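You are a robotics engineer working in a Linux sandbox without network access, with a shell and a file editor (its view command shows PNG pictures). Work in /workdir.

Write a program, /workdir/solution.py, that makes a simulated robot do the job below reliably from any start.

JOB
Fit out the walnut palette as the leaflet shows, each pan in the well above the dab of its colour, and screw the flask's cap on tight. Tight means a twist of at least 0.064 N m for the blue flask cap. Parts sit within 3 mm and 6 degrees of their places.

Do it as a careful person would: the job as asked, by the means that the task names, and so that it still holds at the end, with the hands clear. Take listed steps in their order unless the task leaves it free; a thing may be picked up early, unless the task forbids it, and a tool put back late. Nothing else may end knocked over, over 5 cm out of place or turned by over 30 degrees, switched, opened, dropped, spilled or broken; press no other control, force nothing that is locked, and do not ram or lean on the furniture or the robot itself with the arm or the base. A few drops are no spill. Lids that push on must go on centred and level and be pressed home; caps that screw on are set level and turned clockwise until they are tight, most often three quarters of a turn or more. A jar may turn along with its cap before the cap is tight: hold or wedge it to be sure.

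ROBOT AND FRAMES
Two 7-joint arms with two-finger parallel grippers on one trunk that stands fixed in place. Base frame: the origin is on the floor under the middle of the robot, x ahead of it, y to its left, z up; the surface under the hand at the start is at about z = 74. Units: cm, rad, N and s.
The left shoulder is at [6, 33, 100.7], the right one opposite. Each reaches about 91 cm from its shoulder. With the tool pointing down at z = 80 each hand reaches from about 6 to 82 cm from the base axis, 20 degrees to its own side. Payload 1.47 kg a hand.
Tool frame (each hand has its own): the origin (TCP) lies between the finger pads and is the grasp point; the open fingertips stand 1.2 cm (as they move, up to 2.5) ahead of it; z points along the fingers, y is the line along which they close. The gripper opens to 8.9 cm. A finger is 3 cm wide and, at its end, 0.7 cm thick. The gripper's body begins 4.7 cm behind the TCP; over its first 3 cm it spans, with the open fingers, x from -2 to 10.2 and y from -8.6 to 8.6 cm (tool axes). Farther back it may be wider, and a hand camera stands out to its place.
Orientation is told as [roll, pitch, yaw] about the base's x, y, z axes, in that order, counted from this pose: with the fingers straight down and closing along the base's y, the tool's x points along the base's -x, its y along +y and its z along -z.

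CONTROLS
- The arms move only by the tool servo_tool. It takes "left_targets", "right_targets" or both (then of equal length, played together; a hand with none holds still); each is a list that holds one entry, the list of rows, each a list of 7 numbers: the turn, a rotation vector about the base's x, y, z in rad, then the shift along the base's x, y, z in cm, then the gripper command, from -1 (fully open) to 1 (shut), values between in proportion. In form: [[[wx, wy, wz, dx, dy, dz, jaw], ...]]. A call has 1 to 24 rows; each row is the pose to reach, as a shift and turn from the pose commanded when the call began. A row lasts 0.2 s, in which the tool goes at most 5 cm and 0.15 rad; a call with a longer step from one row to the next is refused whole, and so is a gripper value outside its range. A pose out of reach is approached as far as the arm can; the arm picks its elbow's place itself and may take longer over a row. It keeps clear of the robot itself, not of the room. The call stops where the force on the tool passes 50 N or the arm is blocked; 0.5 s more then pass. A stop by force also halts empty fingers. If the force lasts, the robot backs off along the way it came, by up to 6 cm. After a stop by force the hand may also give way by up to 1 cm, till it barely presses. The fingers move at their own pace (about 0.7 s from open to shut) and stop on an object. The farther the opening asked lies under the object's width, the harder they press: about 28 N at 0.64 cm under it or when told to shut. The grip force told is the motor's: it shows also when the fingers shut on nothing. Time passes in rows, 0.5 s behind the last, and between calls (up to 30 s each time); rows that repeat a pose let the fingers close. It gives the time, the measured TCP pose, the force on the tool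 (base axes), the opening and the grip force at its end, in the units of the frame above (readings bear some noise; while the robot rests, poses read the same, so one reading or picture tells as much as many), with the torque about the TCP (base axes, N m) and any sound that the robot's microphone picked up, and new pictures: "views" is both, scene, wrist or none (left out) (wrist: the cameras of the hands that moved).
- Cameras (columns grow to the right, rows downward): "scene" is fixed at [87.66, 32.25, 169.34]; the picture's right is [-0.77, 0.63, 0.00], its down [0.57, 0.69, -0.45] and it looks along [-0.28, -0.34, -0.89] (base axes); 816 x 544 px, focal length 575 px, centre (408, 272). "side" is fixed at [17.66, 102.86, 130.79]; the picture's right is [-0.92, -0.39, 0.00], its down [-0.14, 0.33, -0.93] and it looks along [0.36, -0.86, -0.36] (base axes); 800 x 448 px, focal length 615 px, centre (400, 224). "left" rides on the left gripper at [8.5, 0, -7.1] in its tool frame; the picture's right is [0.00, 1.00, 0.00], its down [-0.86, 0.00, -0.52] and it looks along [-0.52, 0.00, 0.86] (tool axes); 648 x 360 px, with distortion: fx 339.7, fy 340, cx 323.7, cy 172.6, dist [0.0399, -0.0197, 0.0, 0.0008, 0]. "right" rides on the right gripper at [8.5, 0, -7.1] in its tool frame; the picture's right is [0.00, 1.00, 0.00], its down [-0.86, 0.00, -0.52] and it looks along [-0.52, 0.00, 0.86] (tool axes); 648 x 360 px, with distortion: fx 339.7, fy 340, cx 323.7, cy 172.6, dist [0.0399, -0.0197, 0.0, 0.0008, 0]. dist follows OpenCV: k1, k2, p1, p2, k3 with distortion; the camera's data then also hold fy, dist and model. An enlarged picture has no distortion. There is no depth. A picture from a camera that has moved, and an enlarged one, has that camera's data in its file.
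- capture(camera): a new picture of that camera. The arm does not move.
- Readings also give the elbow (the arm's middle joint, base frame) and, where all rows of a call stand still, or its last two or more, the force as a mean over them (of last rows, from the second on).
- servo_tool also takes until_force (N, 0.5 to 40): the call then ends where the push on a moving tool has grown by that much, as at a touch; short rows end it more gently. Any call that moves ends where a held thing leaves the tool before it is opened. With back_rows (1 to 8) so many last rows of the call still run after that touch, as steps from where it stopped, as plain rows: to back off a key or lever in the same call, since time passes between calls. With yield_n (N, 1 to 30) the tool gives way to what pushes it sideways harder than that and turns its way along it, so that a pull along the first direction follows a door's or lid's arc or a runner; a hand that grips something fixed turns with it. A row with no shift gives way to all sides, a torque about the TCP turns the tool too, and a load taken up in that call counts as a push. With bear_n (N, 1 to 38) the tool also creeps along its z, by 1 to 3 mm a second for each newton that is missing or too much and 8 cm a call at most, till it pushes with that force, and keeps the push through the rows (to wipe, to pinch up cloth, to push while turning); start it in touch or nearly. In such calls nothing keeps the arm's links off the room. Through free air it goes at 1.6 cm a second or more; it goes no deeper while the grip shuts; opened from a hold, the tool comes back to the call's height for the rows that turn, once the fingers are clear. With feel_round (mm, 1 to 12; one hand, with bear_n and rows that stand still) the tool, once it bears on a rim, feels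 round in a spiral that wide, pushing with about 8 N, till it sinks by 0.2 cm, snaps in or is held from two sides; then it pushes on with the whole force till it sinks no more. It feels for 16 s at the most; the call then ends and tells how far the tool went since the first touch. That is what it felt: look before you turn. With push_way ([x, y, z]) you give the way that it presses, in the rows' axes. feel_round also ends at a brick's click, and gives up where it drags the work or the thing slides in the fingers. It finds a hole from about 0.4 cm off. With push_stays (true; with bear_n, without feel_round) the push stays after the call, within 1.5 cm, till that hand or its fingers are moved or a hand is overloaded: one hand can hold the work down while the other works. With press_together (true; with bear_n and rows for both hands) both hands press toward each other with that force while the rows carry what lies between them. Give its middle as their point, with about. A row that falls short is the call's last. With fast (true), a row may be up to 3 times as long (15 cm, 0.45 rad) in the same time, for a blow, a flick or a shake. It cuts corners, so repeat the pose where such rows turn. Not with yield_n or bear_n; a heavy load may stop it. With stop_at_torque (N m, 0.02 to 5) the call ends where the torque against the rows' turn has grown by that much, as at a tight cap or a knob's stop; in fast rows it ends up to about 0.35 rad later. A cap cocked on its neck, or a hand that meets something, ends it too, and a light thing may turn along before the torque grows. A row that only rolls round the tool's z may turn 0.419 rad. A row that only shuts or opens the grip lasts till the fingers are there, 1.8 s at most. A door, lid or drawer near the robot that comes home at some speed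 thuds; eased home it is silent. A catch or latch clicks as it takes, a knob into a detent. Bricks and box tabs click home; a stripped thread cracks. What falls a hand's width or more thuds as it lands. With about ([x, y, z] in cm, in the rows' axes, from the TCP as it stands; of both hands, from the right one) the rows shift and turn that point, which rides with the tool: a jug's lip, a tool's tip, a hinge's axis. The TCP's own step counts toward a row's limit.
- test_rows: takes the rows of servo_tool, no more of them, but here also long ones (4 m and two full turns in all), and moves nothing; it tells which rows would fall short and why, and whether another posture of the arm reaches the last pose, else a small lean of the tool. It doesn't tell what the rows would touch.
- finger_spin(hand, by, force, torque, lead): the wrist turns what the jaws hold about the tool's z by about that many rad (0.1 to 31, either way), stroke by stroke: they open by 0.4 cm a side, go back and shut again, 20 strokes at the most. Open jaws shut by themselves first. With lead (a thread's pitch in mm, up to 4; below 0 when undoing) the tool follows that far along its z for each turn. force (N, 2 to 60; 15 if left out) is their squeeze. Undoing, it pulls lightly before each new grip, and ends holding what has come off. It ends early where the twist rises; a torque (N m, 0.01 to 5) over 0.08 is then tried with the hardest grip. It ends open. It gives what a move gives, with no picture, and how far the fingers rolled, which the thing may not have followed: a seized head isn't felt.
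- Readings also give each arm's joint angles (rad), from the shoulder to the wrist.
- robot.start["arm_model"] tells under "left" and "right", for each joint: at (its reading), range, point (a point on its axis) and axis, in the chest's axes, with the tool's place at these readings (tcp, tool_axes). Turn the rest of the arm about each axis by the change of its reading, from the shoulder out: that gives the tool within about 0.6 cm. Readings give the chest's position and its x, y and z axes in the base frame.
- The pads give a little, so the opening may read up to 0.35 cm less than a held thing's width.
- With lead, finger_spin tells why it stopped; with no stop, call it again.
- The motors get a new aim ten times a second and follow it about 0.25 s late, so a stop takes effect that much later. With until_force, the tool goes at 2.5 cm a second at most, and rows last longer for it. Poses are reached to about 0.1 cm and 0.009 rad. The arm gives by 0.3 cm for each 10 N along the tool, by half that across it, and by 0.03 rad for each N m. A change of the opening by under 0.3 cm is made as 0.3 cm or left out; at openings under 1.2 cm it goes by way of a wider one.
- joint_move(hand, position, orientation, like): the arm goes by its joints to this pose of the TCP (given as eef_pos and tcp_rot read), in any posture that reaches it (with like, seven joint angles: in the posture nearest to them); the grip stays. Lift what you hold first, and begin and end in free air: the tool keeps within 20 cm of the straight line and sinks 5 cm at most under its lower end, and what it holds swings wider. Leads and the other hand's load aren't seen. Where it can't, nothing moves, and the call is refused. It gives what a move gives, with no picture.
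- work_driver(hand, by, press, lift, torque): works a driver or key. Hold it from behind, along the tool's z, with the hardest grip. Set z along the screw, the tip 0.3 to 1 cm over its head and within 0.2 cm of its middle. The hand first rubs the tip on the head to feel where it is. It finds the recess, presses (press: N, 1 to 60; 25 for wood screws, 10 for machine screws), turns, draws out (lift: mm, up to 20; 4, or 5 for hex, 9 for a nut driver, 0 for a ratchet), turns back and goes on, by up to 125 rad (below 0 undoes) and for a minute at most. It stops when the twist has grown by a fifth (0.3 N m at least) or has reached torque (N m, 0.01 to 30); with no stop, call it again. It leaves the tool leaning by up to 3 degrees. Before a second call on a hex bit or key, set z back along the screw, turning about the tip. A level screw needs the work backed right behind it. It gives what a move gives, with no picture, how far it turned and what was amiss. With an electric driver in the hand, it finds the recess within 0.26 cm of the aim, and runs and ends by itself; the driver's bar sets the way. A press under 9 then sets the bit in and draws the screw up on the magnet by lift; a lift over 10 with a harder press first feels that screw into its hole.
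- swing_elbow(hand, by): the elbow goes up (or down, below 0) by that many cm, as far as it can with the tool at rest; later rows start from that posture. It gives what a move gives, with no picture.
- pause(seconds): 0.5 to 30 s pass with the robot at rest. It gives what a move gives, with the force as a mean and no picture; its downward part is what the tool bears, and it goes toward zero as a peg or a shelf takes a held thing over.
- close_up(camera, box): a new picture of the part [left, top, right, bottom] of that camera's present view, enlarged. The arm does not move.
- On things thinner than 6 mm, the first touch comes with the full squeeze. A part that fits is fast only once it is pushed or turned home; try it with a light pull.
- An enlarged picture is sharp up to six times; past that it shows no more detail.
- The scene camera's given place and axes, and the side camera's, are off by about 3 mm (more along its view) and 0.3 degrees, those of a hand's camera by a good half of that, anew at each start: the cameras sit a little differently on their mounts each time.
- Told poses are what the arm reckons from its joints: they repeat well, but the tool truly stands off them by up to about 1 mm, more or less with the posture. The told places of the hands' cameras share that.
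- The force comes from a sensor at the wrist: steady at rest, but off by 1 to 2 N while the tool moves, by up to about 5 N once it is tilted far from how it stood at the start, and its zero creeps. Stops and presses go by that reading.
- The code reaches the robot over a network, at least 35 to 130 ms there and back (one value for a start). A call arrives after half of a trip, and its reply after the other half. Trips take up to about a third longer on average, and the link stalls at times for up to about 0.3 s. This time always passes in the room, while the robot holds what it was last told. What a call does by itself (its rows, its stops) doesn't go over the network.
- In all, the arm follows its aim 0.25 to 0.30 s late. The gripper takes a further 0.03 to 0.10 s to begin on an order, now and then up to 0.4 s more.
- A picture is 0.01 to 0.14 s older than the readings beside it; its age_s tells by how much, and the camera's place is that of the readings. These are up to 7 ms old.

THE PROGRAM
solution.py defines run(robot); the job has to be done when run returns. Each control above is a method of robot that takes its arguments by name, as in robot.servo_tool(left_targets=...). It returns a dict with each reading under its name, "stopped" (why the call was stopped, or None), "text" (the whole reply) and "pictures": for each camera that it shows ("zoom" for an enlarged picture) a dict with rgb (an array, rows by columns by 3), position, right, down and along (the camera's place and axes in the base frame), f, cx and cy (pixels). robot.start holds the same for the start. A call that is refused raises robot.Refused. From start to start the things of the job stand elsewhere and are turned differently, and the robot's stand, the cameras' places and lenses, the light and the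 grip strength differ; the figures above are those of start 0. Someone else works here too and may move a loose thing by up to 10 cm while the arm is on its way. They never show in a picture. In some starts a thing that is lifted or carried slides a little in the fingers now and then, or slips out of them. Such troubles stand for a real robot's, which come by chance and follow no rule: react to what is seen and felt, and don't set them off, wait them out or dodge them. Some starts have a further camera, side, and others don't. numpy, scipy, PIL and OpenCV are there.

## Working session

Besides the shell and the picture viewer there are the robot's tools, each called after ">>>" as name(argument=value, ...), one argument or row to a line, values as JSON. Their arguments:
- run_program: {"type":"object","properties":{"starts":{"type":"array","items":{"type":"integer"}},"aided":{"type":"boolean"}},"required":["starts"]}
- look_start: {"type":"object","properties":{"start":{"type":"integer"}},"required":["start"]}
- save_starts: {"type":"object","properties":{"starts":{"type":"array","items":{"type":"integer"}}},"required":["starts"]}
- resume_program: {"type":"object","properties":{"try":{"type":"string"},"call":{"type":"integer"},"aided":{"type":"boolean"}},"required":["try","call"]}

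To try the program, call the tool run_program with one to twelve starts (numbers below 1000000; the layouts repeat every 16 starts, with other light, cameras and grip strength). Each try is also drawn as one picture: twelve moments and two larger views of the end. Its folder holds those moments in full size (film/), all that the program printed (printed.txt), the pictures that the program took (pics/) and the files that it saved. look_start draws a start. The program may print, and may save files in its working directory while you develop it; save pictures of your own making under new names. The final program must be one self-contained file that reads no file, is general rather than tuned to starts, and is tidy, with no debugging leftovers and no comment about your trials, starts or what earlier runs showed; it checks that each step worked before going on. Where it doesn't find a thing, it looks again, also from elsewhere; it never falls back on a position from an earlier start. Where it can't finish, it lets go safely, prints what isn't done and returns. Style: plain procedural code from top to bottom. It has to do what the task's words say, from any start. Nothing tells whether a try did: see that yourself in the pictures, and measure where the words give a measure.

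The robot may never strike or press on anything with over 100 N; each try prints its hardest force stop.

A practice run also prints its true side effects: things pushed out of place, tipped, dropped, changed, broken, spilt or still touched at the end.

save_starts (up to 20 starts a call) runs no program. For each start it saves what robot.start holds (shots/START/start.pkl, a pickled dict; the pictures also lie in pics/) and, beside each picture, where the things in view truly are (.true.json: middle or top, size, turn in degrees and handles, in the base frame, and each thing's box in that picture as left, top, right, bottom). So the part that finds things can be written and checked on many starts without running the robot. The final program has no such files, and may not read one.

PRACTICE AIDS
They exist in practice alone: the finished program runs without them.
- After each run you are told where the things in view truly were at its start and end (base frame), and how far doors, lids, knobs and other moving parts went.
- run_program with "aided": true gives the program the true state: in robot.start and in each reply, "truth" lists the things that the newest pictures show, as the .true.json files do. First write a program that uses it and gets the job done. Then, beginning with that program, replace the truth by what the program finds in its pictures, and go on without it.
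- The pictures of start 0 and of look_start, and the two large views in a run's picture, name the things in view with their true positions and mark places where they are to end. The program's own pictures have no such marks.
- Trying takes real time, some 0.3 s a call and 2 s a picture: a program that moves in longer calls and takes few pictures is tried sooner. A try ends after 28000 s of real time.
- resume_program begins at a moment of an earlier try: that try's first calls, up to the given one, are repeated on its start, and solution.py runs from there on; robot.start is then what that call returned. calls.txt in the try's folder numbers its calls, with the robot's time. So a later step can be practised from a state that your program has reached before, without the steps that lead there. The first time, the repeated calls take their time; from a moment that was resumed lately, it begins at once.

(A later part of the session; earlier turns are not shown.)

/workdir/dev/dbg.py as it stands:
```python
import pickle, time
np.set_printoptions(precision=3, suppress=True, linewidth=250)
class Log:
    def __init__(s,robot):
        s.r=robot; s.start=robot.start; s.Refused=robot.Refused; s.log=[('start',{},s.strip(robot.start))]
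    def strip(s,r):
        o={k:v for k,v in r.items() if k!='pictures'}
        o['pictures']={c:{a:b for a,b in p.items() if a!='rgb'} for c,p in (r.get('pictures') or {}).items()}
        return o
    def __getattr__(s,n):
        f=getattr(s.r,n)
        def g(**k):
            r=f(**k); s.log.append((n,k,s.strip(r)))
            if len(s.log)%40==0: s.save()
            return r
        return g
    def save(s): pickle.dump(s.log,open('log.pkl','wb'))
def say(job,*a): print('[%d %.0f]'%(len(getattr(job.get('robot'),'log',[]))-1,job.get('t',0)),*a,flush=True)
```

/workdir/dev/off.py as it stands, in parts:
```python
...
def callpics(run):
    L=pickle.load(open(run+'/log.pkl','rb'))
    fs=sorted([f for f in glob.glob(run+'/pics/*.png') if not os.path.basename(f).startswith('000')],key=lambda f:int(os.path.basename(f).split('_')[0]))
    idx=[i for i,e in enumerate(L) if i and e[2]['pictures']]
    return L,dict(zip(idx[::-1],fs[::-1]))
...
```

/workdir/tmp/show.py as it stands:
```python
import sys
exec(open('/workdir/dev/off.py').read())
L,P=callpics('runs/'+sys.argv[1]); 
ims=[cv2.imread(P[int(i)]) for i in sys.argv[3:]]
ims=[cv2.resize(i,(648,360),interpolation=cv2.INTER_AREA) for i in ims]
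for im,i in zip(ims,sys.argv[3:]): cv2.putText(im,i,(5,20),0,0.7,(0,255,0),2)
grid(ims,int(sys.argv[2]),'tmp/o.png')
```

>>> run_program(
  starts=[15,8,12,14,19,7,10,6],
  aided=true,
)

```text
start 15: the program ran to its end; ended at 702 s after 416 calls; force stops 0; side effects: none; picture: runs/016_start15/film.png
truly, at the start (base frame, cm): walnut palette middle [47.8, -10.8, 75.0], turned 164.0 degrees; yellow whole pan middle [58.0, 26.4, 74.6], turned 73.0 degrees; orange whole pan middle [48.4, 8.6, 74.6], turned -157.0 degrees; red whole pan middle [54.2, 4.9, 74.6], turned 88.0 degrees; pink whole pan middle [60.4, 18.3, 74.6], turned -129.0 degrees; purple whole pan middle [68.6, -2.6, 74.6], turned -125.0 degrees; green whole pan middle [75.8, 8.4, 74.6], turned -125.0 degrees; teal whole pan middle [35.9, 18.2, 74.6], turned 123.0 degrees; blue whole pan middle [65.7, -14.7, 74.6], turned -145.0 degrees; brown whole pan middle [43.9, 6.0, 74.6], turned -29.0 degrees; black whole pan middle [61.7, 8.4, 74.6], turned -120.0 degrees; china mixing dish middle [71.8, -10.3, 74.7], turned -6.0 degrees; blotting sponge middle [47.5, -38.0, 75.1], turned -89.0 degrees; steel water cup middle [69.7, -32.7, 75.6], turned 163.0 degrees; water flask middle [65.7, -24.7, 77.2], turned 176.0 degrees; travel brush middle [64.3, -49.8, 74.6], turned -33.0 degrees
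truly, at the end (base frame, cm): walnut palette middle [47.8, -10.8, 75.0], turned 164.0 degrees; yellow whole pan middle [57.3, -14.9, 76.2], turned -16.0 degrees; orange whole pan middle [54.8, -14.2, 76.2], turned 164.0 degrees; red whole pan middle [52.4, -13.4, 76.2], turned -16.0 degrees; pink whole pan middle [50.1, -12.8, 76.2], turned 164.0 degrees; purple whole pan middle [47.7, -12.1, 76.2], turned 164.0 degrees; green whole pan middle [58.9, -9.3, 76.2], turned 164.0 degrees; teal whole pan middle [56.5, -8.6, 76.2], turned 164.0 degrees; blue whole pan middle [54.1, -7.9, 76.2], turned 164.0 degrees; brown whole pan middle [51.7, -7.3, 76.2], turned -16.0 degrees; black whole pan middle [49.3, -6.5, 76.2], turned 164.0 degrees; china mixing dish middle [44.3, -7.6, 76.3], turned -16.0 degrees; blotting sponge middle [42.3, -14.7, 76.3], turned -16.0 degrees; steel water cup middle [69.7, -32.7, 75.6], turned 163.0 degrees; water flask middle [65.7, -24.7, 77.2], turned 176.0 degrees; travel brush middle [64.3, -49.8, 74.6], turned -33.0 degrees

start 8: the program ran to its end; ended at 848 s after 497 calls; force stops 0; side effects: none; picture: runs/016_start8/film.png
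truly, at the start (base frame, cm): walnut palette middle [54.6, -11.1, 75.0], turned -89.0 degrees; yellow whole pan middle [52.3, 17.7, 74.6], turned -41.0 degrees; orange whole pan middle [63.0, 9.8, 74.6], turned 85.0 degrees; red whole pan middle [74.9, 21.7, 74.6], turned 132.0 degrees; pink whole pan middle [38.5, -5.2, 74.6], turned 24.0 degrees; purple whole pan middle [66.0, 23.3, 74.6], turned -142.0 degrees; green whole pan middle [39.8, -12.5, 74.6], turned -45.0 degrees; teal whole pan middle [55.6, 11.0, 74.6], turned -88.0 degrees; blue whole pan middle [30.0, 19.7, 74.6], turned 118.0 degrees; brown whole pan middle [48.4, 9.4, 74.6], turned -45.0 degrees; black whole pan middle [59.0, 17.6, 74.6], turned 72.0 degrees; china mixing dish middle [41.8, -41.8, 74.7], turned 41.0 degrees; blotting sponge middle [48.6, -32.7, 75.1], turned -94.0 degrees; steel water cup middle [71.4, -40.3, 75.6], turned -146.0 degrees; water flask middle [69.3, -28.1, 77.2], turned 36.0 degrees; travel brush middle [70.5, -9.3, 74.6], turned 119.0 degrees
truly, at the end (base frame, cm): walnut palette middle [54.6, -11.1, 75.0], turned -89.0 degrees; yellow whole pan middle [55.8, -0.8, 76.2], turned -89.0 degrees; orange whole pan middle [55.8, -3.3, 76.2], turned 91.0 degrees; red whole pan middle [55.8, -5.8, 76.2], turned 91.0 degrees; pink whole pan middle [55.9, -8.3, 76.2], turned 91.0 degrees; purple whole pan middle [55.9, -10.9, 76.2], turned 91.0 degrees; green whole pan middle [49.9, -0.9, 76.2], turned -89.0 degrees; teal whole pan middle [50.0, -3.4, 76.2], turned -89.0 degrees; blue whole pan middle [50.0, -5.9, 76.2], turned 91.0 degrees; brown whole pan middle [50.1, -8.4, 76.2], turned -89.0 degrees; black whole pan middle [50.1, -11.0, 76.2], turned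 91.0 degrees; china mixing dish middle [52.6, -15.4, 76.3], turned 91.0 degrees; blotting sponge middle [60.0, -15.3, 76.3], turned -89.0 degrees; steel water cup middle [51.2, -20.8, 76.8], turned -145.0 degrees; water flask middle [58.4, -20.8, 77.8], turned 92.0 degrees; travel brush middle [60.6, -5.8, 76.2], turned -89.0 degrees

start 12: the program ran to its end; ended at 979 s after 584 calls; force stops 0; side effects: none; picture: runs/016_start12/film.png
truly, at the start (base frame, cm): walnut palette middle [42.6, 4.6, 75.0], turned -145.0 degrees; yellow whole pan middle [41.2, 23.1, 74.6], turned 20.0 degrees; orange whole pan middle [54.6, 33.9, 74.6], turned -17.0 degrees; red whole pan middle [72.3, 15.8, 74.6], turned 122.0 degrees; pink whole pan middle [68.0, 40.0, 74.6], turned 57.0 degrees; purple whole pan middle [66.0, 29.7, 74.6], turned 54.0 degrees; green whole pan middle [56.7, 24.4, 74.6], turned 94.0 degrees; teal whole pan middle [38.4, 28.7, 74.6], turned -158.0 degrees; blue whole pan middle [61.2, 9.9, 74.6], turned -55.0 degrees; brown whole pan middle [63.1, 21.6, 74.6], turned -75.0 degrees; black whole pan middle [47.8, 43.7, 74.6], turned 149.0 degrees; china mixing dish middle [56.7, -14.0, 74.7], turned -78.0 degrees; blotting sponge middle [64.6, -5.4, 75.1], turned 100.0 degrees; steel water cup middle [35.9, -19.0, 75.6], turned 7.0 degrees; water flask middle [51.1, -29.2, 77.2], turned -43.0 degrees; travel brush middle [73.3, -13.1, 74.6], turned 82.0 degrees
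truly, at the end (base frame, cm): walnut palette middle [42.6, 4.6, 75.0], turned -145.0 degrees; yellow whole pan middle [51.7, 9.4, 76.2], turned 35.0 degrees; orange whole pan middle [49.7, 8.0, 76.2], turned 35.0 degrees; red whole pan middle [47.6, 6.6, 76.2], turned 35.0 degrees; pink whole pan middle [45.6, 5.1, 76.2], turned 35.0 degrees; purple whole pan middle [43.5, 3.7, 76.2], turned 35.0 degrees; green whole pan middle [48.3, 14.2, 76.2], turned 35.0 degrees; teal whole pan middle [46.3, 12.8, 76.2], turned -145.0 degrees; blue whole pan middle [44.3, 11.3, 76.2], turned -145.0 degrees; brown whole pan middle [42.3, 9.9, 76.2], turned -145.0 degrees; black whole pan middle [40.2, 8.5, 76.2], turned 35.0 degrees; china mixing dish middle [37.8, 3.9, 76.3], turned -145.0 degrees; blotting sponge middle [42.1, -2.1, 76.3], turned 35.0 degrees; steel water cup middle [32.6, 1.9, 76.8], turned 34.0 degrees; water flask middle [36.7, -4.0, 77.8], turned 36.0 degrees; travel brush middle [50.2, 2.6, 76.2], turned -144.0 degrees

start 14: the program ran to its end; ended at 794 s after 465 calls; force stops 0; side effects: none; picture: runs/016_start14/film.png
truly, at the start (base frame, cm): walnut palette middle [56.1, -4.7, 75.0], turned -95.0 degrees; yellow whole pan middle [32.3, 13.6, 74.6], turned -172.0 degrees; orange whole pan middle [68.4, 25.6, 74.6], turned 7.0 degrees; red whole pan middle [50.1, 15.2, 74.6], turned 159.0 degrees; pink whole pan middle [71.7, 19.4, 74.6], turned -101.0 degrees; purple whole pan middle [55.3, 18.7, 74.6], turned 26.0 degrees; green whole pan middle [33.3, -9.1, 74.6], turned -69.0 degrees; teal whole pan middle [58.3, 30.5, 74.6], turned -167.0 degrees; blue whole pan middle [66.8, 15.9, 74.6], turned 131.0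 degrees; brown whole pan middle [51.7, 28.0, 74.6], turned -110.0 degrees; black whole pan middle [72.2, 9.2, 74.6], turned -48.0 degrees; china mixing dish middle [57.9, -32.3, 74.7], turned 138.0 degrees; blotting sponge middle [49.1, -32.6, 75.1], turned -141.0 degrees; steel water cup middle [68.1, -32.3, 75.6], turned 70.0 degrees; water flask middle [60.2, 13.2, 77.2], turned -160.0 degrees; travel brush middle [70.7, -1.5, 74.6], turned -120.0 degrees
truly, at the end (base frame, cm): walnut palette middle [56.1, -4.7, 75.0], turned -95.0 degrees; yellow whole pan middle [58.3, 5.3, 76.2], turned -95.0 degrees; orange whole pan middle [58.1, 2.8, 76.2], turned -95.0 degrees; red whole pan middle [57.9, 0.3, 76.2], turned 84.0 degrees; pink whole pan middle [57.6, -2.1, 76.2], turned 85.0 degrees; purple whole pan middle [57.3, -4.7, 76.2], turned 85.0 degrees; green whole pan middle [52.5, 5.9, 76.2], turned -95.0 degrees; teal whole pan middle [52.3, 3.3, 76.2], turned 85.0 degrees; blue whole pan middle [52.1, 0.8, 76.2], turned 84.0 degrees; brown whole pan middle [51.9, -1.6, 76.2], turned -95.0 degrees; black whole pan middle [51.6, -4.1, 76.2], turned -95.0 degrees; china mixing dish middle [53.5, -8.8, 76.3], turned 85.0 degrees; blotting sponge middle [60.9, -9.5, 76.3], turned -95.0 degrees; steel water cup middle [51.7, -14.1, 76.8], turned 100.0 degrees; water flask middle [58.8, -14.8, 77.8], turned -95.0 degrees; travel brush middle [62.6, -0.2, 76.2], turned -95.0 degrees

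start 19: the program ran to its end; ended at 1054 s after 583 calls; force stops 0; side effects: none; picture: runs/016_start19/film.png
truly, at the start (base frame, cm): walnut palette middle [65.3, 5.2, 75.0], turned -91.0 degrees; yellow whole pan middle [79.2, 10.7, 74.6], turned 59.0 degrees; orange whole pan middle [79.5, 40.2, 74.6], turned 160.0 degrees; red whole pan middle [49.6, 27.2, 74.6], turned -106.0 degrees; pink whole pan middle [68.0, 29.2, 74.6], turned 153.0 degrees; purple whole pan middle [54.4, 32.3, 74.6], turned 172.0 degrees; green whole pan middle [75.8, 33.0, 74.6], turned -60.0 degrees; teal whole pan middle [77.4, 27.7, 74.6], turned 44.0 degrees; blue whole pan middle [61.8, 40.2, 74.6], turned 116.0 degrees; brown whole pan middle [59.4, 23.6, 74.6], turned -72.0 degrees; black whole pan middle [77.7, 21.5, 74.6], turned 148.0 degrees; china mixing dish middle [48.2, 7.0, 74.7], turned -147.0 degrees; blotting sponge middle [59.9, -25.5, 75.1], turned -113.0 degrees; steel water cup middle [43.7, -12.3, 75.6], turned -129.0 degrees; water flask middle [80.1, -26.3, 77.2], turned -56.0 degrees; travel brush middle [62.0, -15.9, 74.6], turned -38.0 degrees
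truly, at the end (base frame, cm): walnut palette middle [65.3, 5.2, 75.0], turned -91.0 degrees; yellow whole pan middle [66.7, 15.4, 76.2], turned 89.0 degrees; orange whole pan middle [66.7, 12.9, 76.2], turned -91.0 degrees; red whole pan middle [66.7, 10.4, 76.2], turned -91.0 degrees; pink whole pan middle [66.6, 7.8, 76.2], turned 89.0 degrees; purple whole pan middle [66.5, 5.3, 76.2], turned 89.0 degrees; green whole pan middle [60.9, 15.4, 76.2], turned -91.0 degrees; teal whole pan middle [60.9, 12.9, 76.2], turned 89.0 degrees; blue whole pan middle [60.8, 10.5, 76.2], turned 89.0 degrees; brown whole pan middle [60.8, 8.0, 76.2], turned -91.0 degrees; black whole pan middle [60.7, 5.4, 76.2], turned -91.0 degrees; china mixing dish middle [63.1, 0.9, 76.3], turned -91.0 degrees; blotting sponge middle [70.4, 0.8, 76.3], turned -91.0 degrees; steel water cup middle [61.6, -4.5, 76.8], turned -128.0 degrees; water flask middle [68.8, -4.7, 77.8], turned -90.0 degrees; travel brush middle [71.4, 10.2, 76.2], turned -91.0 degrees

start 7: the program ran to its end; ended at 1243 s after 684 calls; force stops 0; side effects: none; picture: runs/016_start7/film.png
truly, at the start (base frame, cm): walnut palette middle [55.5, 2.9, 75.0], turned -92.0 degrees; yellow whole pan middle [57.0, 31.7, 74.6], turned 47.0 degrees; orange whole pan middle [67.1, 21.1, 74.6], turned 64.0 degrees; red whole pan middle [64.7, 28.2, 74.6], turned -123.0 degrees; pink whole pan middle [73.3, 30.9, 74.6], turned 98.0 degrees; purple whole pan middle [32.1, 44.2, 74.6], turned 132.0 degrees; green whole pan middle [59.1, 23.8, 74.6], turned 132.0 degrees; teal whole pan middle [32.4, 16.5, 74.6], turned -71.0 degrees; blue whole pan middle [42.3, 26.4, 74.6], turned -59.0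 degrees; brown whole pan middle [40.0, 10.3, 74.6], turned -8.0 degrees; black whole pan middle [49.2, 43.3, 74.6], turned 47.0 degrees; china mixing dish middle [39.4, -28.2, 74.7], turned -141.0 degrees; blotting sponge middle [45.9, -16.9, 75.1], turned 165.0 degrees; steel water cup middle [68.8, 8.1, 75.6], turned 33.0 degrees; water flask middle [69.4, -4.7, 77.2], turned 60.0 degrees; travel brush middle [67.4, -18.7, 74.6], turned 83.0 degrees
truly, at the end (base frame, cm): walnut palette middle [55.5, 2.9, 75.0], turned -92.0 degrees; yellow whole pan middle [57.2, 13.0, 76.2], turned 88.0 degrees; orange whole pan middle [57.1, 10.5, 76.2], turned 88.0 degrees; red whole pan middle [57.0, 8.0, 76.2], turned -92.0 degrees; pink whole pan middle [57.0, 5.5, 76.2], turned 88.0 degrees; purple whole pan middle [56.9, 3.0, 76.2], turned 88.0 degrees; green whole pan middle [51.4, 13.2, 76.2], turned 88.0 degrees; teal whole pan middle [51.3, 10.8, 76.2], turned -92.0 degrees; blue whole pan middle [51.2, 8.3, 76.2], turned -92.0 degrees; brown whole pan middle [51.1, 5.8, 76.2], turned -92.0 degrees; black whole pan middle [51.0, 3.3, 76.2], turned 88.0 degrees; china mixing dish middle [53.3, -1.4, 76.3], turned -92.0 degrees; blotting sponge middle [60.6, -1.6, 76.3], turned -92.0 degrees; steel water cup middle [51.7, -6.9, 76.8], turned 31.0 degrees; water flask middle [58.9, -7.0, 77.8], turned -91.0 degrees; travel brush middle [61.6, 7.8, 76.2], turned -92.0 degrees

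start 10: the program ran to its end; ended at 867 s after 536 calls; force stops 0; side effects: none; picture: runs/016_start10/film.png
truly, at the start (base frame, cm): walnut palette middle [48.4, -3.7, 75.0], turned -170.0 degrees; yellow whole pan middle [56.7, 35.6, 74.6], turned -157.0 degrees; orange whole pan middle [59.7, 10.5, 74.6], turned -123.0 degrees; red whole pan middle [48.0, 38.9, 74.6], turned 116.0 degrees; pink whole pan middle [51.7, 9.5, 74.6], turned -80.0 degrees; purple whole pan middle [44.6, 9.9, 74.6], turned 155.0 degrees; green whole pan middle [44.7, 15.3, 74.6], turned -174.0 degrees; teal whole pan middle [69.4, 33.3, 74.6], turned 72.0 degrees; blue whole pan middle [32.5, 12.5, 74.6], turned 169.0 degrees; brown whole pan middle [60.2, 27.1, 74.6], turned 38.0 degrees; black whole pan middle [66.3, -0.4, 74.6], turned -72.0 degrees; china mixing dish middle [45.8, -29.2, 74.7], turned 19.0 degrees; blotting sponge middle [60.4, -32.8, 75.1], turned 75.0 degrees; steel water cup middle [52.2, -19.8, 75.6], turned 77.0 degrees; water flask middle [58.5, -23.4, 77.2], turned 11.0 degrees; travel brush middle [73.8, -27.2, 74.6], turned -61.0 degrees
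truly, at the end (base frame, cm): walnut palette middle [48.4, -3.6, 75.0], turned -170.0 degrees; yellow whole pan middle [58.7, -3.1, 76.2], turned -170.0 degrees; orange whole pan middle [56.2, -3.5, 76.2], turned -170.0 degrees; red whole pan middle [53.8, -3.9, 76.2], turned 10.0 degrees; pink whole pan middle [51.3, -4.4, 76.2], turned -170.0 degrees; purple whole pan middle [48.9, -4.9, 76.2], turned -170.0 degrees; green whole pan middle [57.7, 2.6, 76.2], turned -170.0 degrees; teal whole pan middle [55.2, 2.2, 76.2], turned 10.0 degrees; blue whole pan middle [52.8, 1.8, 76.2], turned -170.0 degrees; brown whole pan middle [50.3, 1.3, 76.2], turned 10.0 degrees; black whole pan middle [47.8, 0.8, 76.2], turned 11.0 degrees; china mixing dish middle [43.8, -2.3, 76.3], turned 10.0 degrees; blotting sponge middle [45.1, -9.6, 76.3], turned -169.0 degrees; steel water cup middle [38.2, -1.9, 76.8], turned 86.0 degrees; water flask middle [39.5, -9.0, 77.8], turned 11.0 degrees; travel brush middle [54.6, -8.5, 76.2], turned -169.0 degrees

start 6: the program ran to its end; ended at 922 s after 521 calls; force stops 0; side effects: none; picture: runs/016_start6/film.png
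truly, at the start (base frame, cm): walnut palette middle [57.8, -4.0, 75.0], turned -97.0 degrees; yellow whole pan middle [39.0, 24.5, 74.6], turned -32.0 degrees; orange whole pan middle [42.4, 1.7, 74.6], turned 40.0 degrees; red whole pan middle [58.3, 24.4, 74.6], turned 160.0 degrees; pink whole pan middle [52.3, 28.7, 74.6], turned -6.0 degrees; purple whole pan middle [71.1, 7.4, 74.6], turned -13.0 degrees; green whole pan middle [41.0, 10.4, 74.6], turned 33.0 degrees; teal whole pan middle [65.2, 14.6, 74.6], turned -75.0 degrees; blue whole pan middle [57.2, 13.1, 74.6], turned -137.0 degrees; brown whole pan middle [66.6, 19.0, 74.6], turned -111.0 degrees; black whole pan middle [39.9, -9.8, 74.6], turned 57.0 degrees; china mixing dish middle [39.2, -18.7, 74.7], turned -65.0 degrees; blotting sponge middle [63.1, -21.5, 75.1], turned 162.0 degrees; steel water cup middle [50.2, -22.6, 75.6], turned -6.0 degrees; water flask middle [52.3, -47.8, 77.2], turned -150.0 degrees; travel brush middle [71.9, -21.2, 74.6], turned -69.0 degrees
truly, at the end (base frame, cm): walnut palette middle [57.7, -4.0, 75.0], turned -98.0 degrees; yellow whole pan middle [60.3, 5.9, 76.2], turned -98.0 degrees; orange whole pan middle [60.1, 3.4, 76.2], turned 83.0 degrees; red whole pan middle [59.7, 1.0, 76.2], turned 83.0 degrees; pink whole pan middle [59.4, -1.6, 76.2], turned -98.0 degrees; purple whole pan middle [59.0, -4.0, 76.2], turned -97.0 degrees; green whole pan middle [54.6, 6.6, 76.2], turned 83.0 degrees; teal whole pan middle [54.3, 4.2, 76.2], turned -97.0 degrees; blue whole pan middle [54.0, 1.7, 76.2], turned -97.0 degrees; brown whole pan middle [53.7, -0.8, 76.2], turned -97.0 degrees; black whole pan middle [53.3, -3.3, 76.2], turned 82.0 degrees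; china mixing dish middle [55.1, -8.0, 76.3], turned -98.0 degrees; blotting sponge middle [62.4, -9.0, 76.3], turned -97.0 degrees; steel water cup middle [53.0, -13.3, 76.8], turned -10.0 degrees; water flask middle [60.1, -14.2, 77.8], turned -97.0 degrees; travel brush middle [64.3, 0.3, 76.2], turned -98.0 degrees
```

```bash
cd /workdir && python3 tmp/summ.py 016 170
```

```text
== 016_start6
  tries  relays 1
   [42 107] no grip [-0.00 -0.05 0.00]
   [63 145] FALLEN purple 4 score 0.97 at [74.77 15.08 74.59] up [ 0. -0. 1.] on palette [-21.16 14.33 0.60] from [71.23 7.24 74.59 ]
   [397 677] hover brush right merit 0.56 moved [-0.03 0.30 0. ] [ 0.16 0
   [479 850 fingers rolled: 12.27 | strokes: 7 | stopped: the twist at the wrist rose to the
   [498 878] SEATED flask [-0.01 0.01 0.02] [ 0.00 -0.01 0. ] [0.53 1.31]
   [498 878] REDO flask
   [519 916] FALLEN flask 4 score 1.01 at [ 60.13 -14.23 77.87] up [-0. -0. 1.] on palette [9.78 3.68 3.84] from [ 60.13 -14.26 74.62]
   All parts are in and the cap is tight.
== 016_start7
  tries spo2 cap2 relays 1
   [44 106] stop left row 7 (left hand): the held thing left the tool;  [40.55 30.27 81.49] [56.85 3.06 81.50] [-0.13 -0.12 0.22 2.67 0.03 0.58 -1.04]
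   [44 106] FAILED purple False
   [68 142] FALLEN purple 4 score 0.97 at [36.49 36.28 74.59] up [ 0. -0. -1.] on palette [-32.80 -20.07 0.57] from [40.55 30.28 79.49 ]
   [68 142] PLAN purple right RESCUE cost 12.24 [36.49 36.28] [38. 35.41] lean 1.00 0.55 w 1.9
   [104 225] FALLEN purple 4 score 0.82 at [38.10 36.07 75.65] up [ 0.00 1. -0.00] on palette [-32.54 -18.53 1.65] from [38.08 34.93 75.41]
   [104 225] PLAN purple left RESCUE cost 3.98 [38.12 35.48] [37.77 35.77] lean 0.75 0.25 w 1.9
   [134 300] FALLEN purple 4 score 0.75 at [38.06 36.04 75.57] up [-0.00 1. -0.01] on palette [-32.46 -18.51 1.57] from [38.06 35.62 76.72 ]
   [134 300] PLAN purple left RESCUE cost 3.98 [38.11 35.45] [37.77 35.77] lean 0.75 0.25 w 1.9
   [167 381] FALLEN purple 4 score 1.01 at [38.22 36.20 74.59] up [ 0. -0. 1.] on palette [-32.59 -18.5 0.58] from [37.82 35.70 75.03]
   [367 689] stop left row 7 (left hand): the held thing left the tool;  [48.51 14.01 81.55] [51.18 8.49 81.52] [ 0.28 0.22 0.13 2.24 -0.04 0.68 -0.97]
   [367 689] FAILED blue False
   [391 725] FALLEN blue 4 score 1.03 at [46.87 17.35 74.59] up [-0. 0. 1.] on palette [-14.15 -9.09 0.52] from [48.50 14.01 79.55 ]
   [664 1212 fingers rolled: 12.305 | strokes: 6 | stopped: the twist at the wrist rose to th
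   All parts are in and the cap is tight.
== 016_start8
  tries  relays 0
   [69 142] stop left row 2 (left hand): the held thing left the tool;  [38.94 -4.91 81.51] [38.95 -4.97 81.49] [ 0.81 0.32 0.04 2.10 -0.01 0.72 -1.86]
   [69 142] FAILED pink False
   [90 171] FALLEN pink 4 score 0.81 at [38.23 -5.45 74.81] up [ 0.00 -0.02 1. ] on palette [ -5.79 -16.27 0.73] from [38.93 -4.91 79.51 ]
   [387 633] SEATED orange [-0.15 0.08 -0.07] [-0.00 0.00 -0.00] [0.71 3. ]
   [387 633] SEATED teal [-0.13 0.10 -0.03] [-0.00 0.01 -0.01 ] [0.77 3. ]
   [477 813 fingers rolled: 11.711 | strokes: 6 | stopped: the twist at the wrist rose to th
   [496 841] SEATED yellow [-0.05 0.01 0.01] [-0.00 -0.00 -0.01] [0.59 3. ]
   All parts are in and the cap is tight.
== 016_start10
  tries bru8 relays 0
   [329 519] hover brush right merit 0.59 moved [-0.18 0.26 0. ] [ 0.08 0
   [385 567] FAILED brush True
   [410 606] FALLEN brush 4 score 0.92 at [47.35 14.95 74.60] up [-0. -0. 1.] on palette [ -2.19 -18.56 0.59] from [45.43 15.04 74.83]
   [496 754] SEATED flask [ 0.05 -0.01 0.01] [ 0.00 -0. -0.00] [0.58 1. ]
   [516 832 fingers rolled: 12.392 | strokes: 6 | stopped: the twist at the wrist rose to th
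   All parts are in and the cap is tight.
== 016_start12
  tries cap2 relays 0
   [42 98] no grip [ 0.02 -0.02 -0.03]
   [63 127] FALLEN purple 4 score 0.94 at [72.47 37.11 74.92] up [ 0.06 -0.01 0.99] on palette [-43.05 -9.54 0.93 ] from [66.11 29.48 74.59 ]
   [331 516] stop right row 12 (right hand): the held thing left the tool;  [43.79 -1.61 81.63] [37.97 3.93 81.55] [ 0.36 0.30 0.33 2.14 -0.16 0.70 -0.76]
   [331 516] FAILED dish False
   [355 553] FALLEN dish 4 score 1.07 at [45.85 -3.65 76.44] up [ 0.30 -0.30 0.90] on palette [2.16 8.65 2.45] from [43.80 -1.61 79.63 ]
   [355 553] PLAN dish left RESCUE cost 2.47 [45.68 -3.41] [ 47.03 -11.96] lean 0.39 0.01 w 8.0
   [391 630] FALLEN dish 4 score 0.94 at [ 47.20 -12.07 74.32] up [-0.01 -0.01 1. ] on palette [ 5.94 16.33 0.24] from [ 47.85 -11.21 73.79 ]
   [565 951 fingers rolled: 12.095 | strokes: 6 | stopped: the twist at the wrist rose to th
   [583 975] SEATED purple [ 0.01 -0.04 0.10] [-0.01 -0.00 0.05] [0.74 3. ]
   All parts are in and the cap is tight.
== 016_start14
  tries  relays 0
   [93 179] stop right row 11 (right hand): the held thing left the tool;  [57.91 0.82 81.49] [57.84 0.82 81.45] [ 0.76 0.68 -0.24 1.53 0.18 0.94 -1.01]
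   [93 179] FAILED red False
   [116 211] FALLEN red 4 score 0.96 at [57.86 0.28 76.35] up [-0.00 -0.01 1. ] on palette [-5.21 1.32 2.29] from [57.90 0.81 79.49 ]
   [362 581] hover brush right merit 0.50 moved [ 0.16 -0.18 0.00] [ 0.4 
   [445 759 fingers rolled: 12.252 | strokes: 7 | stopped: the twist at the wrist rose to th
   All parts are in and the cap is tight.
== 016_start15
  tries  relays 1
   Not done: brush, cup, flask, cap
== 016_start19
  tries  relays 3
   [183 330] stop left row 2 (left hand): the held thing left the tool;  [77.51 21.58 82.87] [77.47 21.55 82.76] [ 0.11 0.91 0.04 1.12 0.05 0.91 -0.44]
   [183 330] FAILED black False
   [205 369] FALLEN black 4 score 1.03 at [73.68 24.6 74.59 ] up [ 0. 0. -1.] on palette [-19.69 7.94 0.62] from [77.84 21.37 80.90]
   [205 369] PLAN black left RESCUE cost 12.41 [73.68 24.6 ] [61.58 29.58] lean 1.00 0.55 w 1.9
   [238 442] FALLEN black 4 score 0.82 at [62.14 29.85 75.58] up [-0.00 1. -0.00] on palette [-24.77 -3.71 1.54] from [61.27 29.24 75.30]
   [238 442] PLAN black left RESCUE cost 3.43 [61.72 29.43] [61.72 30. ] lean 0.02 1.10 w 1.9
   [271 525] FALLEN black 4 score 0.94 at [62.20 29.83 74.59] up [0. 0. 1.] on palette [-24.74 -3.69 0.61] from [63.26 30.01 75.60]
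   [564 1024 fingers rolled: 12.322 | strokes: 7 | stopped: the twist at the wrist rose to th
   All parts are in and the cap is tight.
```

```bash
cd /workdir && grep -v "line \[" runs/016_start15/printed.txt | sed -E 's/ +/ /g' | cut -c1-900 | sed -n '1,3p'; tail -4 runs/016_start15/printed.txt | cut -c1-200; grep -n -A45 "PLAN brush" runs/016_start10/printed.txt | sed -E 's/ +/ /g' | cut -c1-170 | head -50; python3 tmp/show.py 016_start15 3 $(python3 - <<'E'
exec(open('/workdir/dev/off.py').read())
L,P=callpics('runs/016_start15'); print(*[i for i in sorted(P) if i<36 and L[i][1]['camera']=='right'][:7][:3], *[i for i in sorted(P) if i<36 and L[i][1]['camera']=='right'][4:7])
E
)
```

```text
[32 54] ERRORS [0.05766, 0.26293, 0.15738, 0.00116, 0.00365, -0.00033, 0.05639, -0.03576, 0.04174, 8e-05, -0.00139, 0.0016, -0.32966, 0.12321, -0.02367, -0.00014, 0.00026, 0.00226]
[32 54] palette [ 47.87 -10.794 73.976] 164.02881790652526 True
[32 54] {'purple': (np.float64(0.7), [68.6, -2.8]), 'pink': (np.float64(0.74), [60.4, 18.4]), 'red': (np.float64(0.73), [54.1, 4.8]), 'orange': (np.float64(0.7), [48.3, 8.5]), 'yellow': (np.float64(0.73), [58.0, 26.2]), 'black': (np.float64(0.69), [61.7, 8.3]), 'brown': (np.float64(0.74), [43.8, 5.9]), 'blue': (np.float64(0.69), [65.9, -14.7]), 'teal': (np.float64(0.71), [35.9, 18.2]), 'green': (np.float64(0.69), [75.9, 8.2]), 'sponge': (np.float64(0.79), [47.6, -38.1]), 'cap': (np.float64(0.81), [65.8, -40.3]), 'dish': (np.float64(0.73), [71.8, -10.3]), 'flask': (np.float64(0.72), [65.7, -24.8]), 'cup': (np.float64(0.61), [69.8, -32.7])}
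[347 553] SEATED dish [-0.023 -0.027  0.009] [-0.     0.003  0.004] [0.789 3.   ]
[347 553] SEATED sponge [-0.063 -0.01  -0.003] [ 0.007 -0.01  -0.001] [0.865 0.796 0.815 0.589 0.681 3.   ]
Not done: brush, cup, flask, cap
                                                                                                                                                                                                        
113:[325 509] PLAN brush right final cost 0.28 [ 73.883 -27.28 ] [54.663 -8.662] lean 0.01 0.01 w 1.1
114-[329 519] hover brush right merit 0.59 moved [-0.185 0.269 0. ] [ 0.084 0.857 0.033 1.155 -0.028 1.131 -1.958]
115-[333 527] closed 1.12 27.3 [0.053 0.031 0.071]
116-[334 528] carry z 85.2 gap 1.30
117-[337 533] over brush True [0.954 0.331] [-0.051 0.031 -0.028] [0.749] slid [-0.015 0.002 0.086 -0. 0.111 -0.003]
118-[340 537] line [-0.008 -0.072 -0.083] [ 0.001 0. -0.004] held [-1.487 0.031 2.603] [0.757] [0.921 0.164] 74.02
119-[342 539] insert brush (-0.03, 0) left 0.70 0.70
120-[346 541] line [ 0.015 -0.027 -0.049] [ 0.001 -0.001 -0.002] held [-1.488 0.047 2.603] [0.749] [0.919 0.167] 74.01
121-[348 543] insert brush (-0.1, 0) left 0.67 0.67
122-[352 545] line [ 0.023 0.024 -0.111] [-0.004 -0.005 0.003] held [-1.464 0.052 2.601] [0.761] [0.921 0.168] 74.00
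123-[354 548] insert brush (0.04, 0) left 0.68 0.68
124-[358 549] line [ 0.009 -0.043 -0.086] [-0.008 0.004 0.006] held [-1.476 0.056 2.602] [0.742] [0.915 0.17 ] 74.00
125-[360 552] insert brush (-0.03, -0.08) left 0.72 0.72
126-[364 553] line [-0.029 0.097 -0.066] [-0.004 -0.002 0.002] held [-1.477 0.054 2.602] [0.751] [0.93 0.167] 74.00
127-[366 555] insert brush (-0.03, 0.08) left 0.76 0.76
128-[370 557] line [ 0.152 0.05 -0.049] [-0.005 -0.004 0.007] held [-1.471 0.053 2.601] [0.749] [0.92 0.169] 74.01
129-[373 558] line [ 0.058 0.009 -0.071] [-0.001 -0.003 0. ] held [-1.468 0.051 2.601] [0.758] [0.914 0.17 ] 74.00
130-[375 560] insert brush (-0.17, 0) left 0.74 0.74
131-[379 562] line [-0.422 -0.001 -0.071] [ 0.001 0.002 -0.001] held [-1.474 0.048 2.602] [0.763] [0.924 0.173] 74.01
132-[382 564] line [ 0.055 0.016 -0.044] [-0. -0.003 0.001] held [-1.467 0.044 2.601] [0.735] [0.915 0.168] 74.01
133-[384 566] insert brush (0.11, 0) left 0.69 0.69
134-[385 567] FAILED brush True
135-[385 567] carry z 82.7 gap 1.30
136-[410 606] FALLEN brush 4 score 0.92 at [47.352 14.957 74.601] up [-0. -0. 1.] on palette [ -2.191 -18.566 0.596] from [45.432 15.044 74.833]
137:[410 606] PLAN brush right final cost 0.37 [47.446 14.921] [54.701 -8.675] lean 0.01 0.01 w 1.1
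138-[416 644] hover brush right merit 0.71 moved [-0.103 0.111 -0.002] [ 0.824 0.651 0.066 1.504 -0.049 0.986 -2.243]
139-[420 651] closed 1.12 27.9 [ 0.037 -0.05 0.041]
140-[421 652] carry z 82.2 gap 1.30
141-[425 659] over brush True [0.949 0.257] [-0.105 0.145 -0.039] [0.797] slid [-0.069 0.031 0. -0. -0. -0.002]
142-[428 661] line [ 0.049 0.034 -0.117] [-0.002 -0.004 0.014] held [-1.43 0.032 2.689] [0.788] [0.918 0.164] 74.01
143-[430 664] insert brush (-0.03, 0) left 0.23 0.23
144-[434 668] SEATED brush [-0.045 -0.005 0.004] [ 0. -0.018 -0.009] [0.785 1. ]
145-[449 691] SEATED purple [0.001 0.041 0.05 ] [ 0.001 -0.006 -0.012] [0.789 3. ]
146-[449 691] SEATED pink [-0.022 0.031 0.079] [-0.006 0.004 -0.013] [0.746 3. ]
147-[449 691] SEATED red [ 0.06 0.035 -0.069] [0. 0.008 0.01 ] [0.8 3. ]
148-[449 691] SEATED orange [0.033 0.004 0.096] [ 0.003 -0.01 0.003] [0.745 3. ]
149-[449 691] SEATED yellow [-0.002 0.062 0.027] [-0.006 0.009 -0.002] [0.783 2.444]
150-[449 691] SEATED black [ 0.071 -0.015 -0.003] [-0.005 -0.006 -0.002] [0.693 3. ]
151-[449 691] SEATED brown [ 0.08 0.008 -0.049] [0.006 0.003 0.003] [0.723 3. ]
152-[449 691] SEATED blue [ 0.061 -0.034 -0.057] [ 0. 0.006 -0.001] [0.749 3. ]
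153-[449 691] SEATED teal [0.006 0.046 0.063] [-0.008 -0.012 0.001] [0.757 3. ]
154-[449 691] SEATED green [-0.024 0.023 -0.071] [ 0. -0.017 -0.007] [0.772 2.827]
155-[449 691] SEATED dish [ 0.002 -0.043 0.001] [-0.002 0. -0.001] [0.815 3. ]
156-[449 691] SEATED sponge [ 0.039 -0.01 -0.001] [ 0.002 -0.007 0.001] [0.856 0.795 0.795 0.705 0.658 3. ]
157-[449 691] SEATED brush [ 0.051 -0.051 0.009] [0. 0.007 0.006] [0.812 2.803]
158-[449 691] PLAN cup right final cost 0.59 [ 52.266 -19.965] [38.245 -1.943] lean 0.01 0.01 w 3.8
159-[453 699] hover cup right merit 0.72 moved [-0.063 0.189 -0.002] [ 0.403 0.19 -0.131 2.169 0.033 0.78 0.23 ]
160-[457 706] closed 3.76 28.0 [-0.013 -0.023 -0.028]
161-[458 707] carry z 83.5 gap 1.30
162-[461 710] over cup True [0.953 0.171] [-0.071 0.018 -0.008] [0.792] slid [-0.09 0.011 0.042 -0. 0.001 0. ]
```

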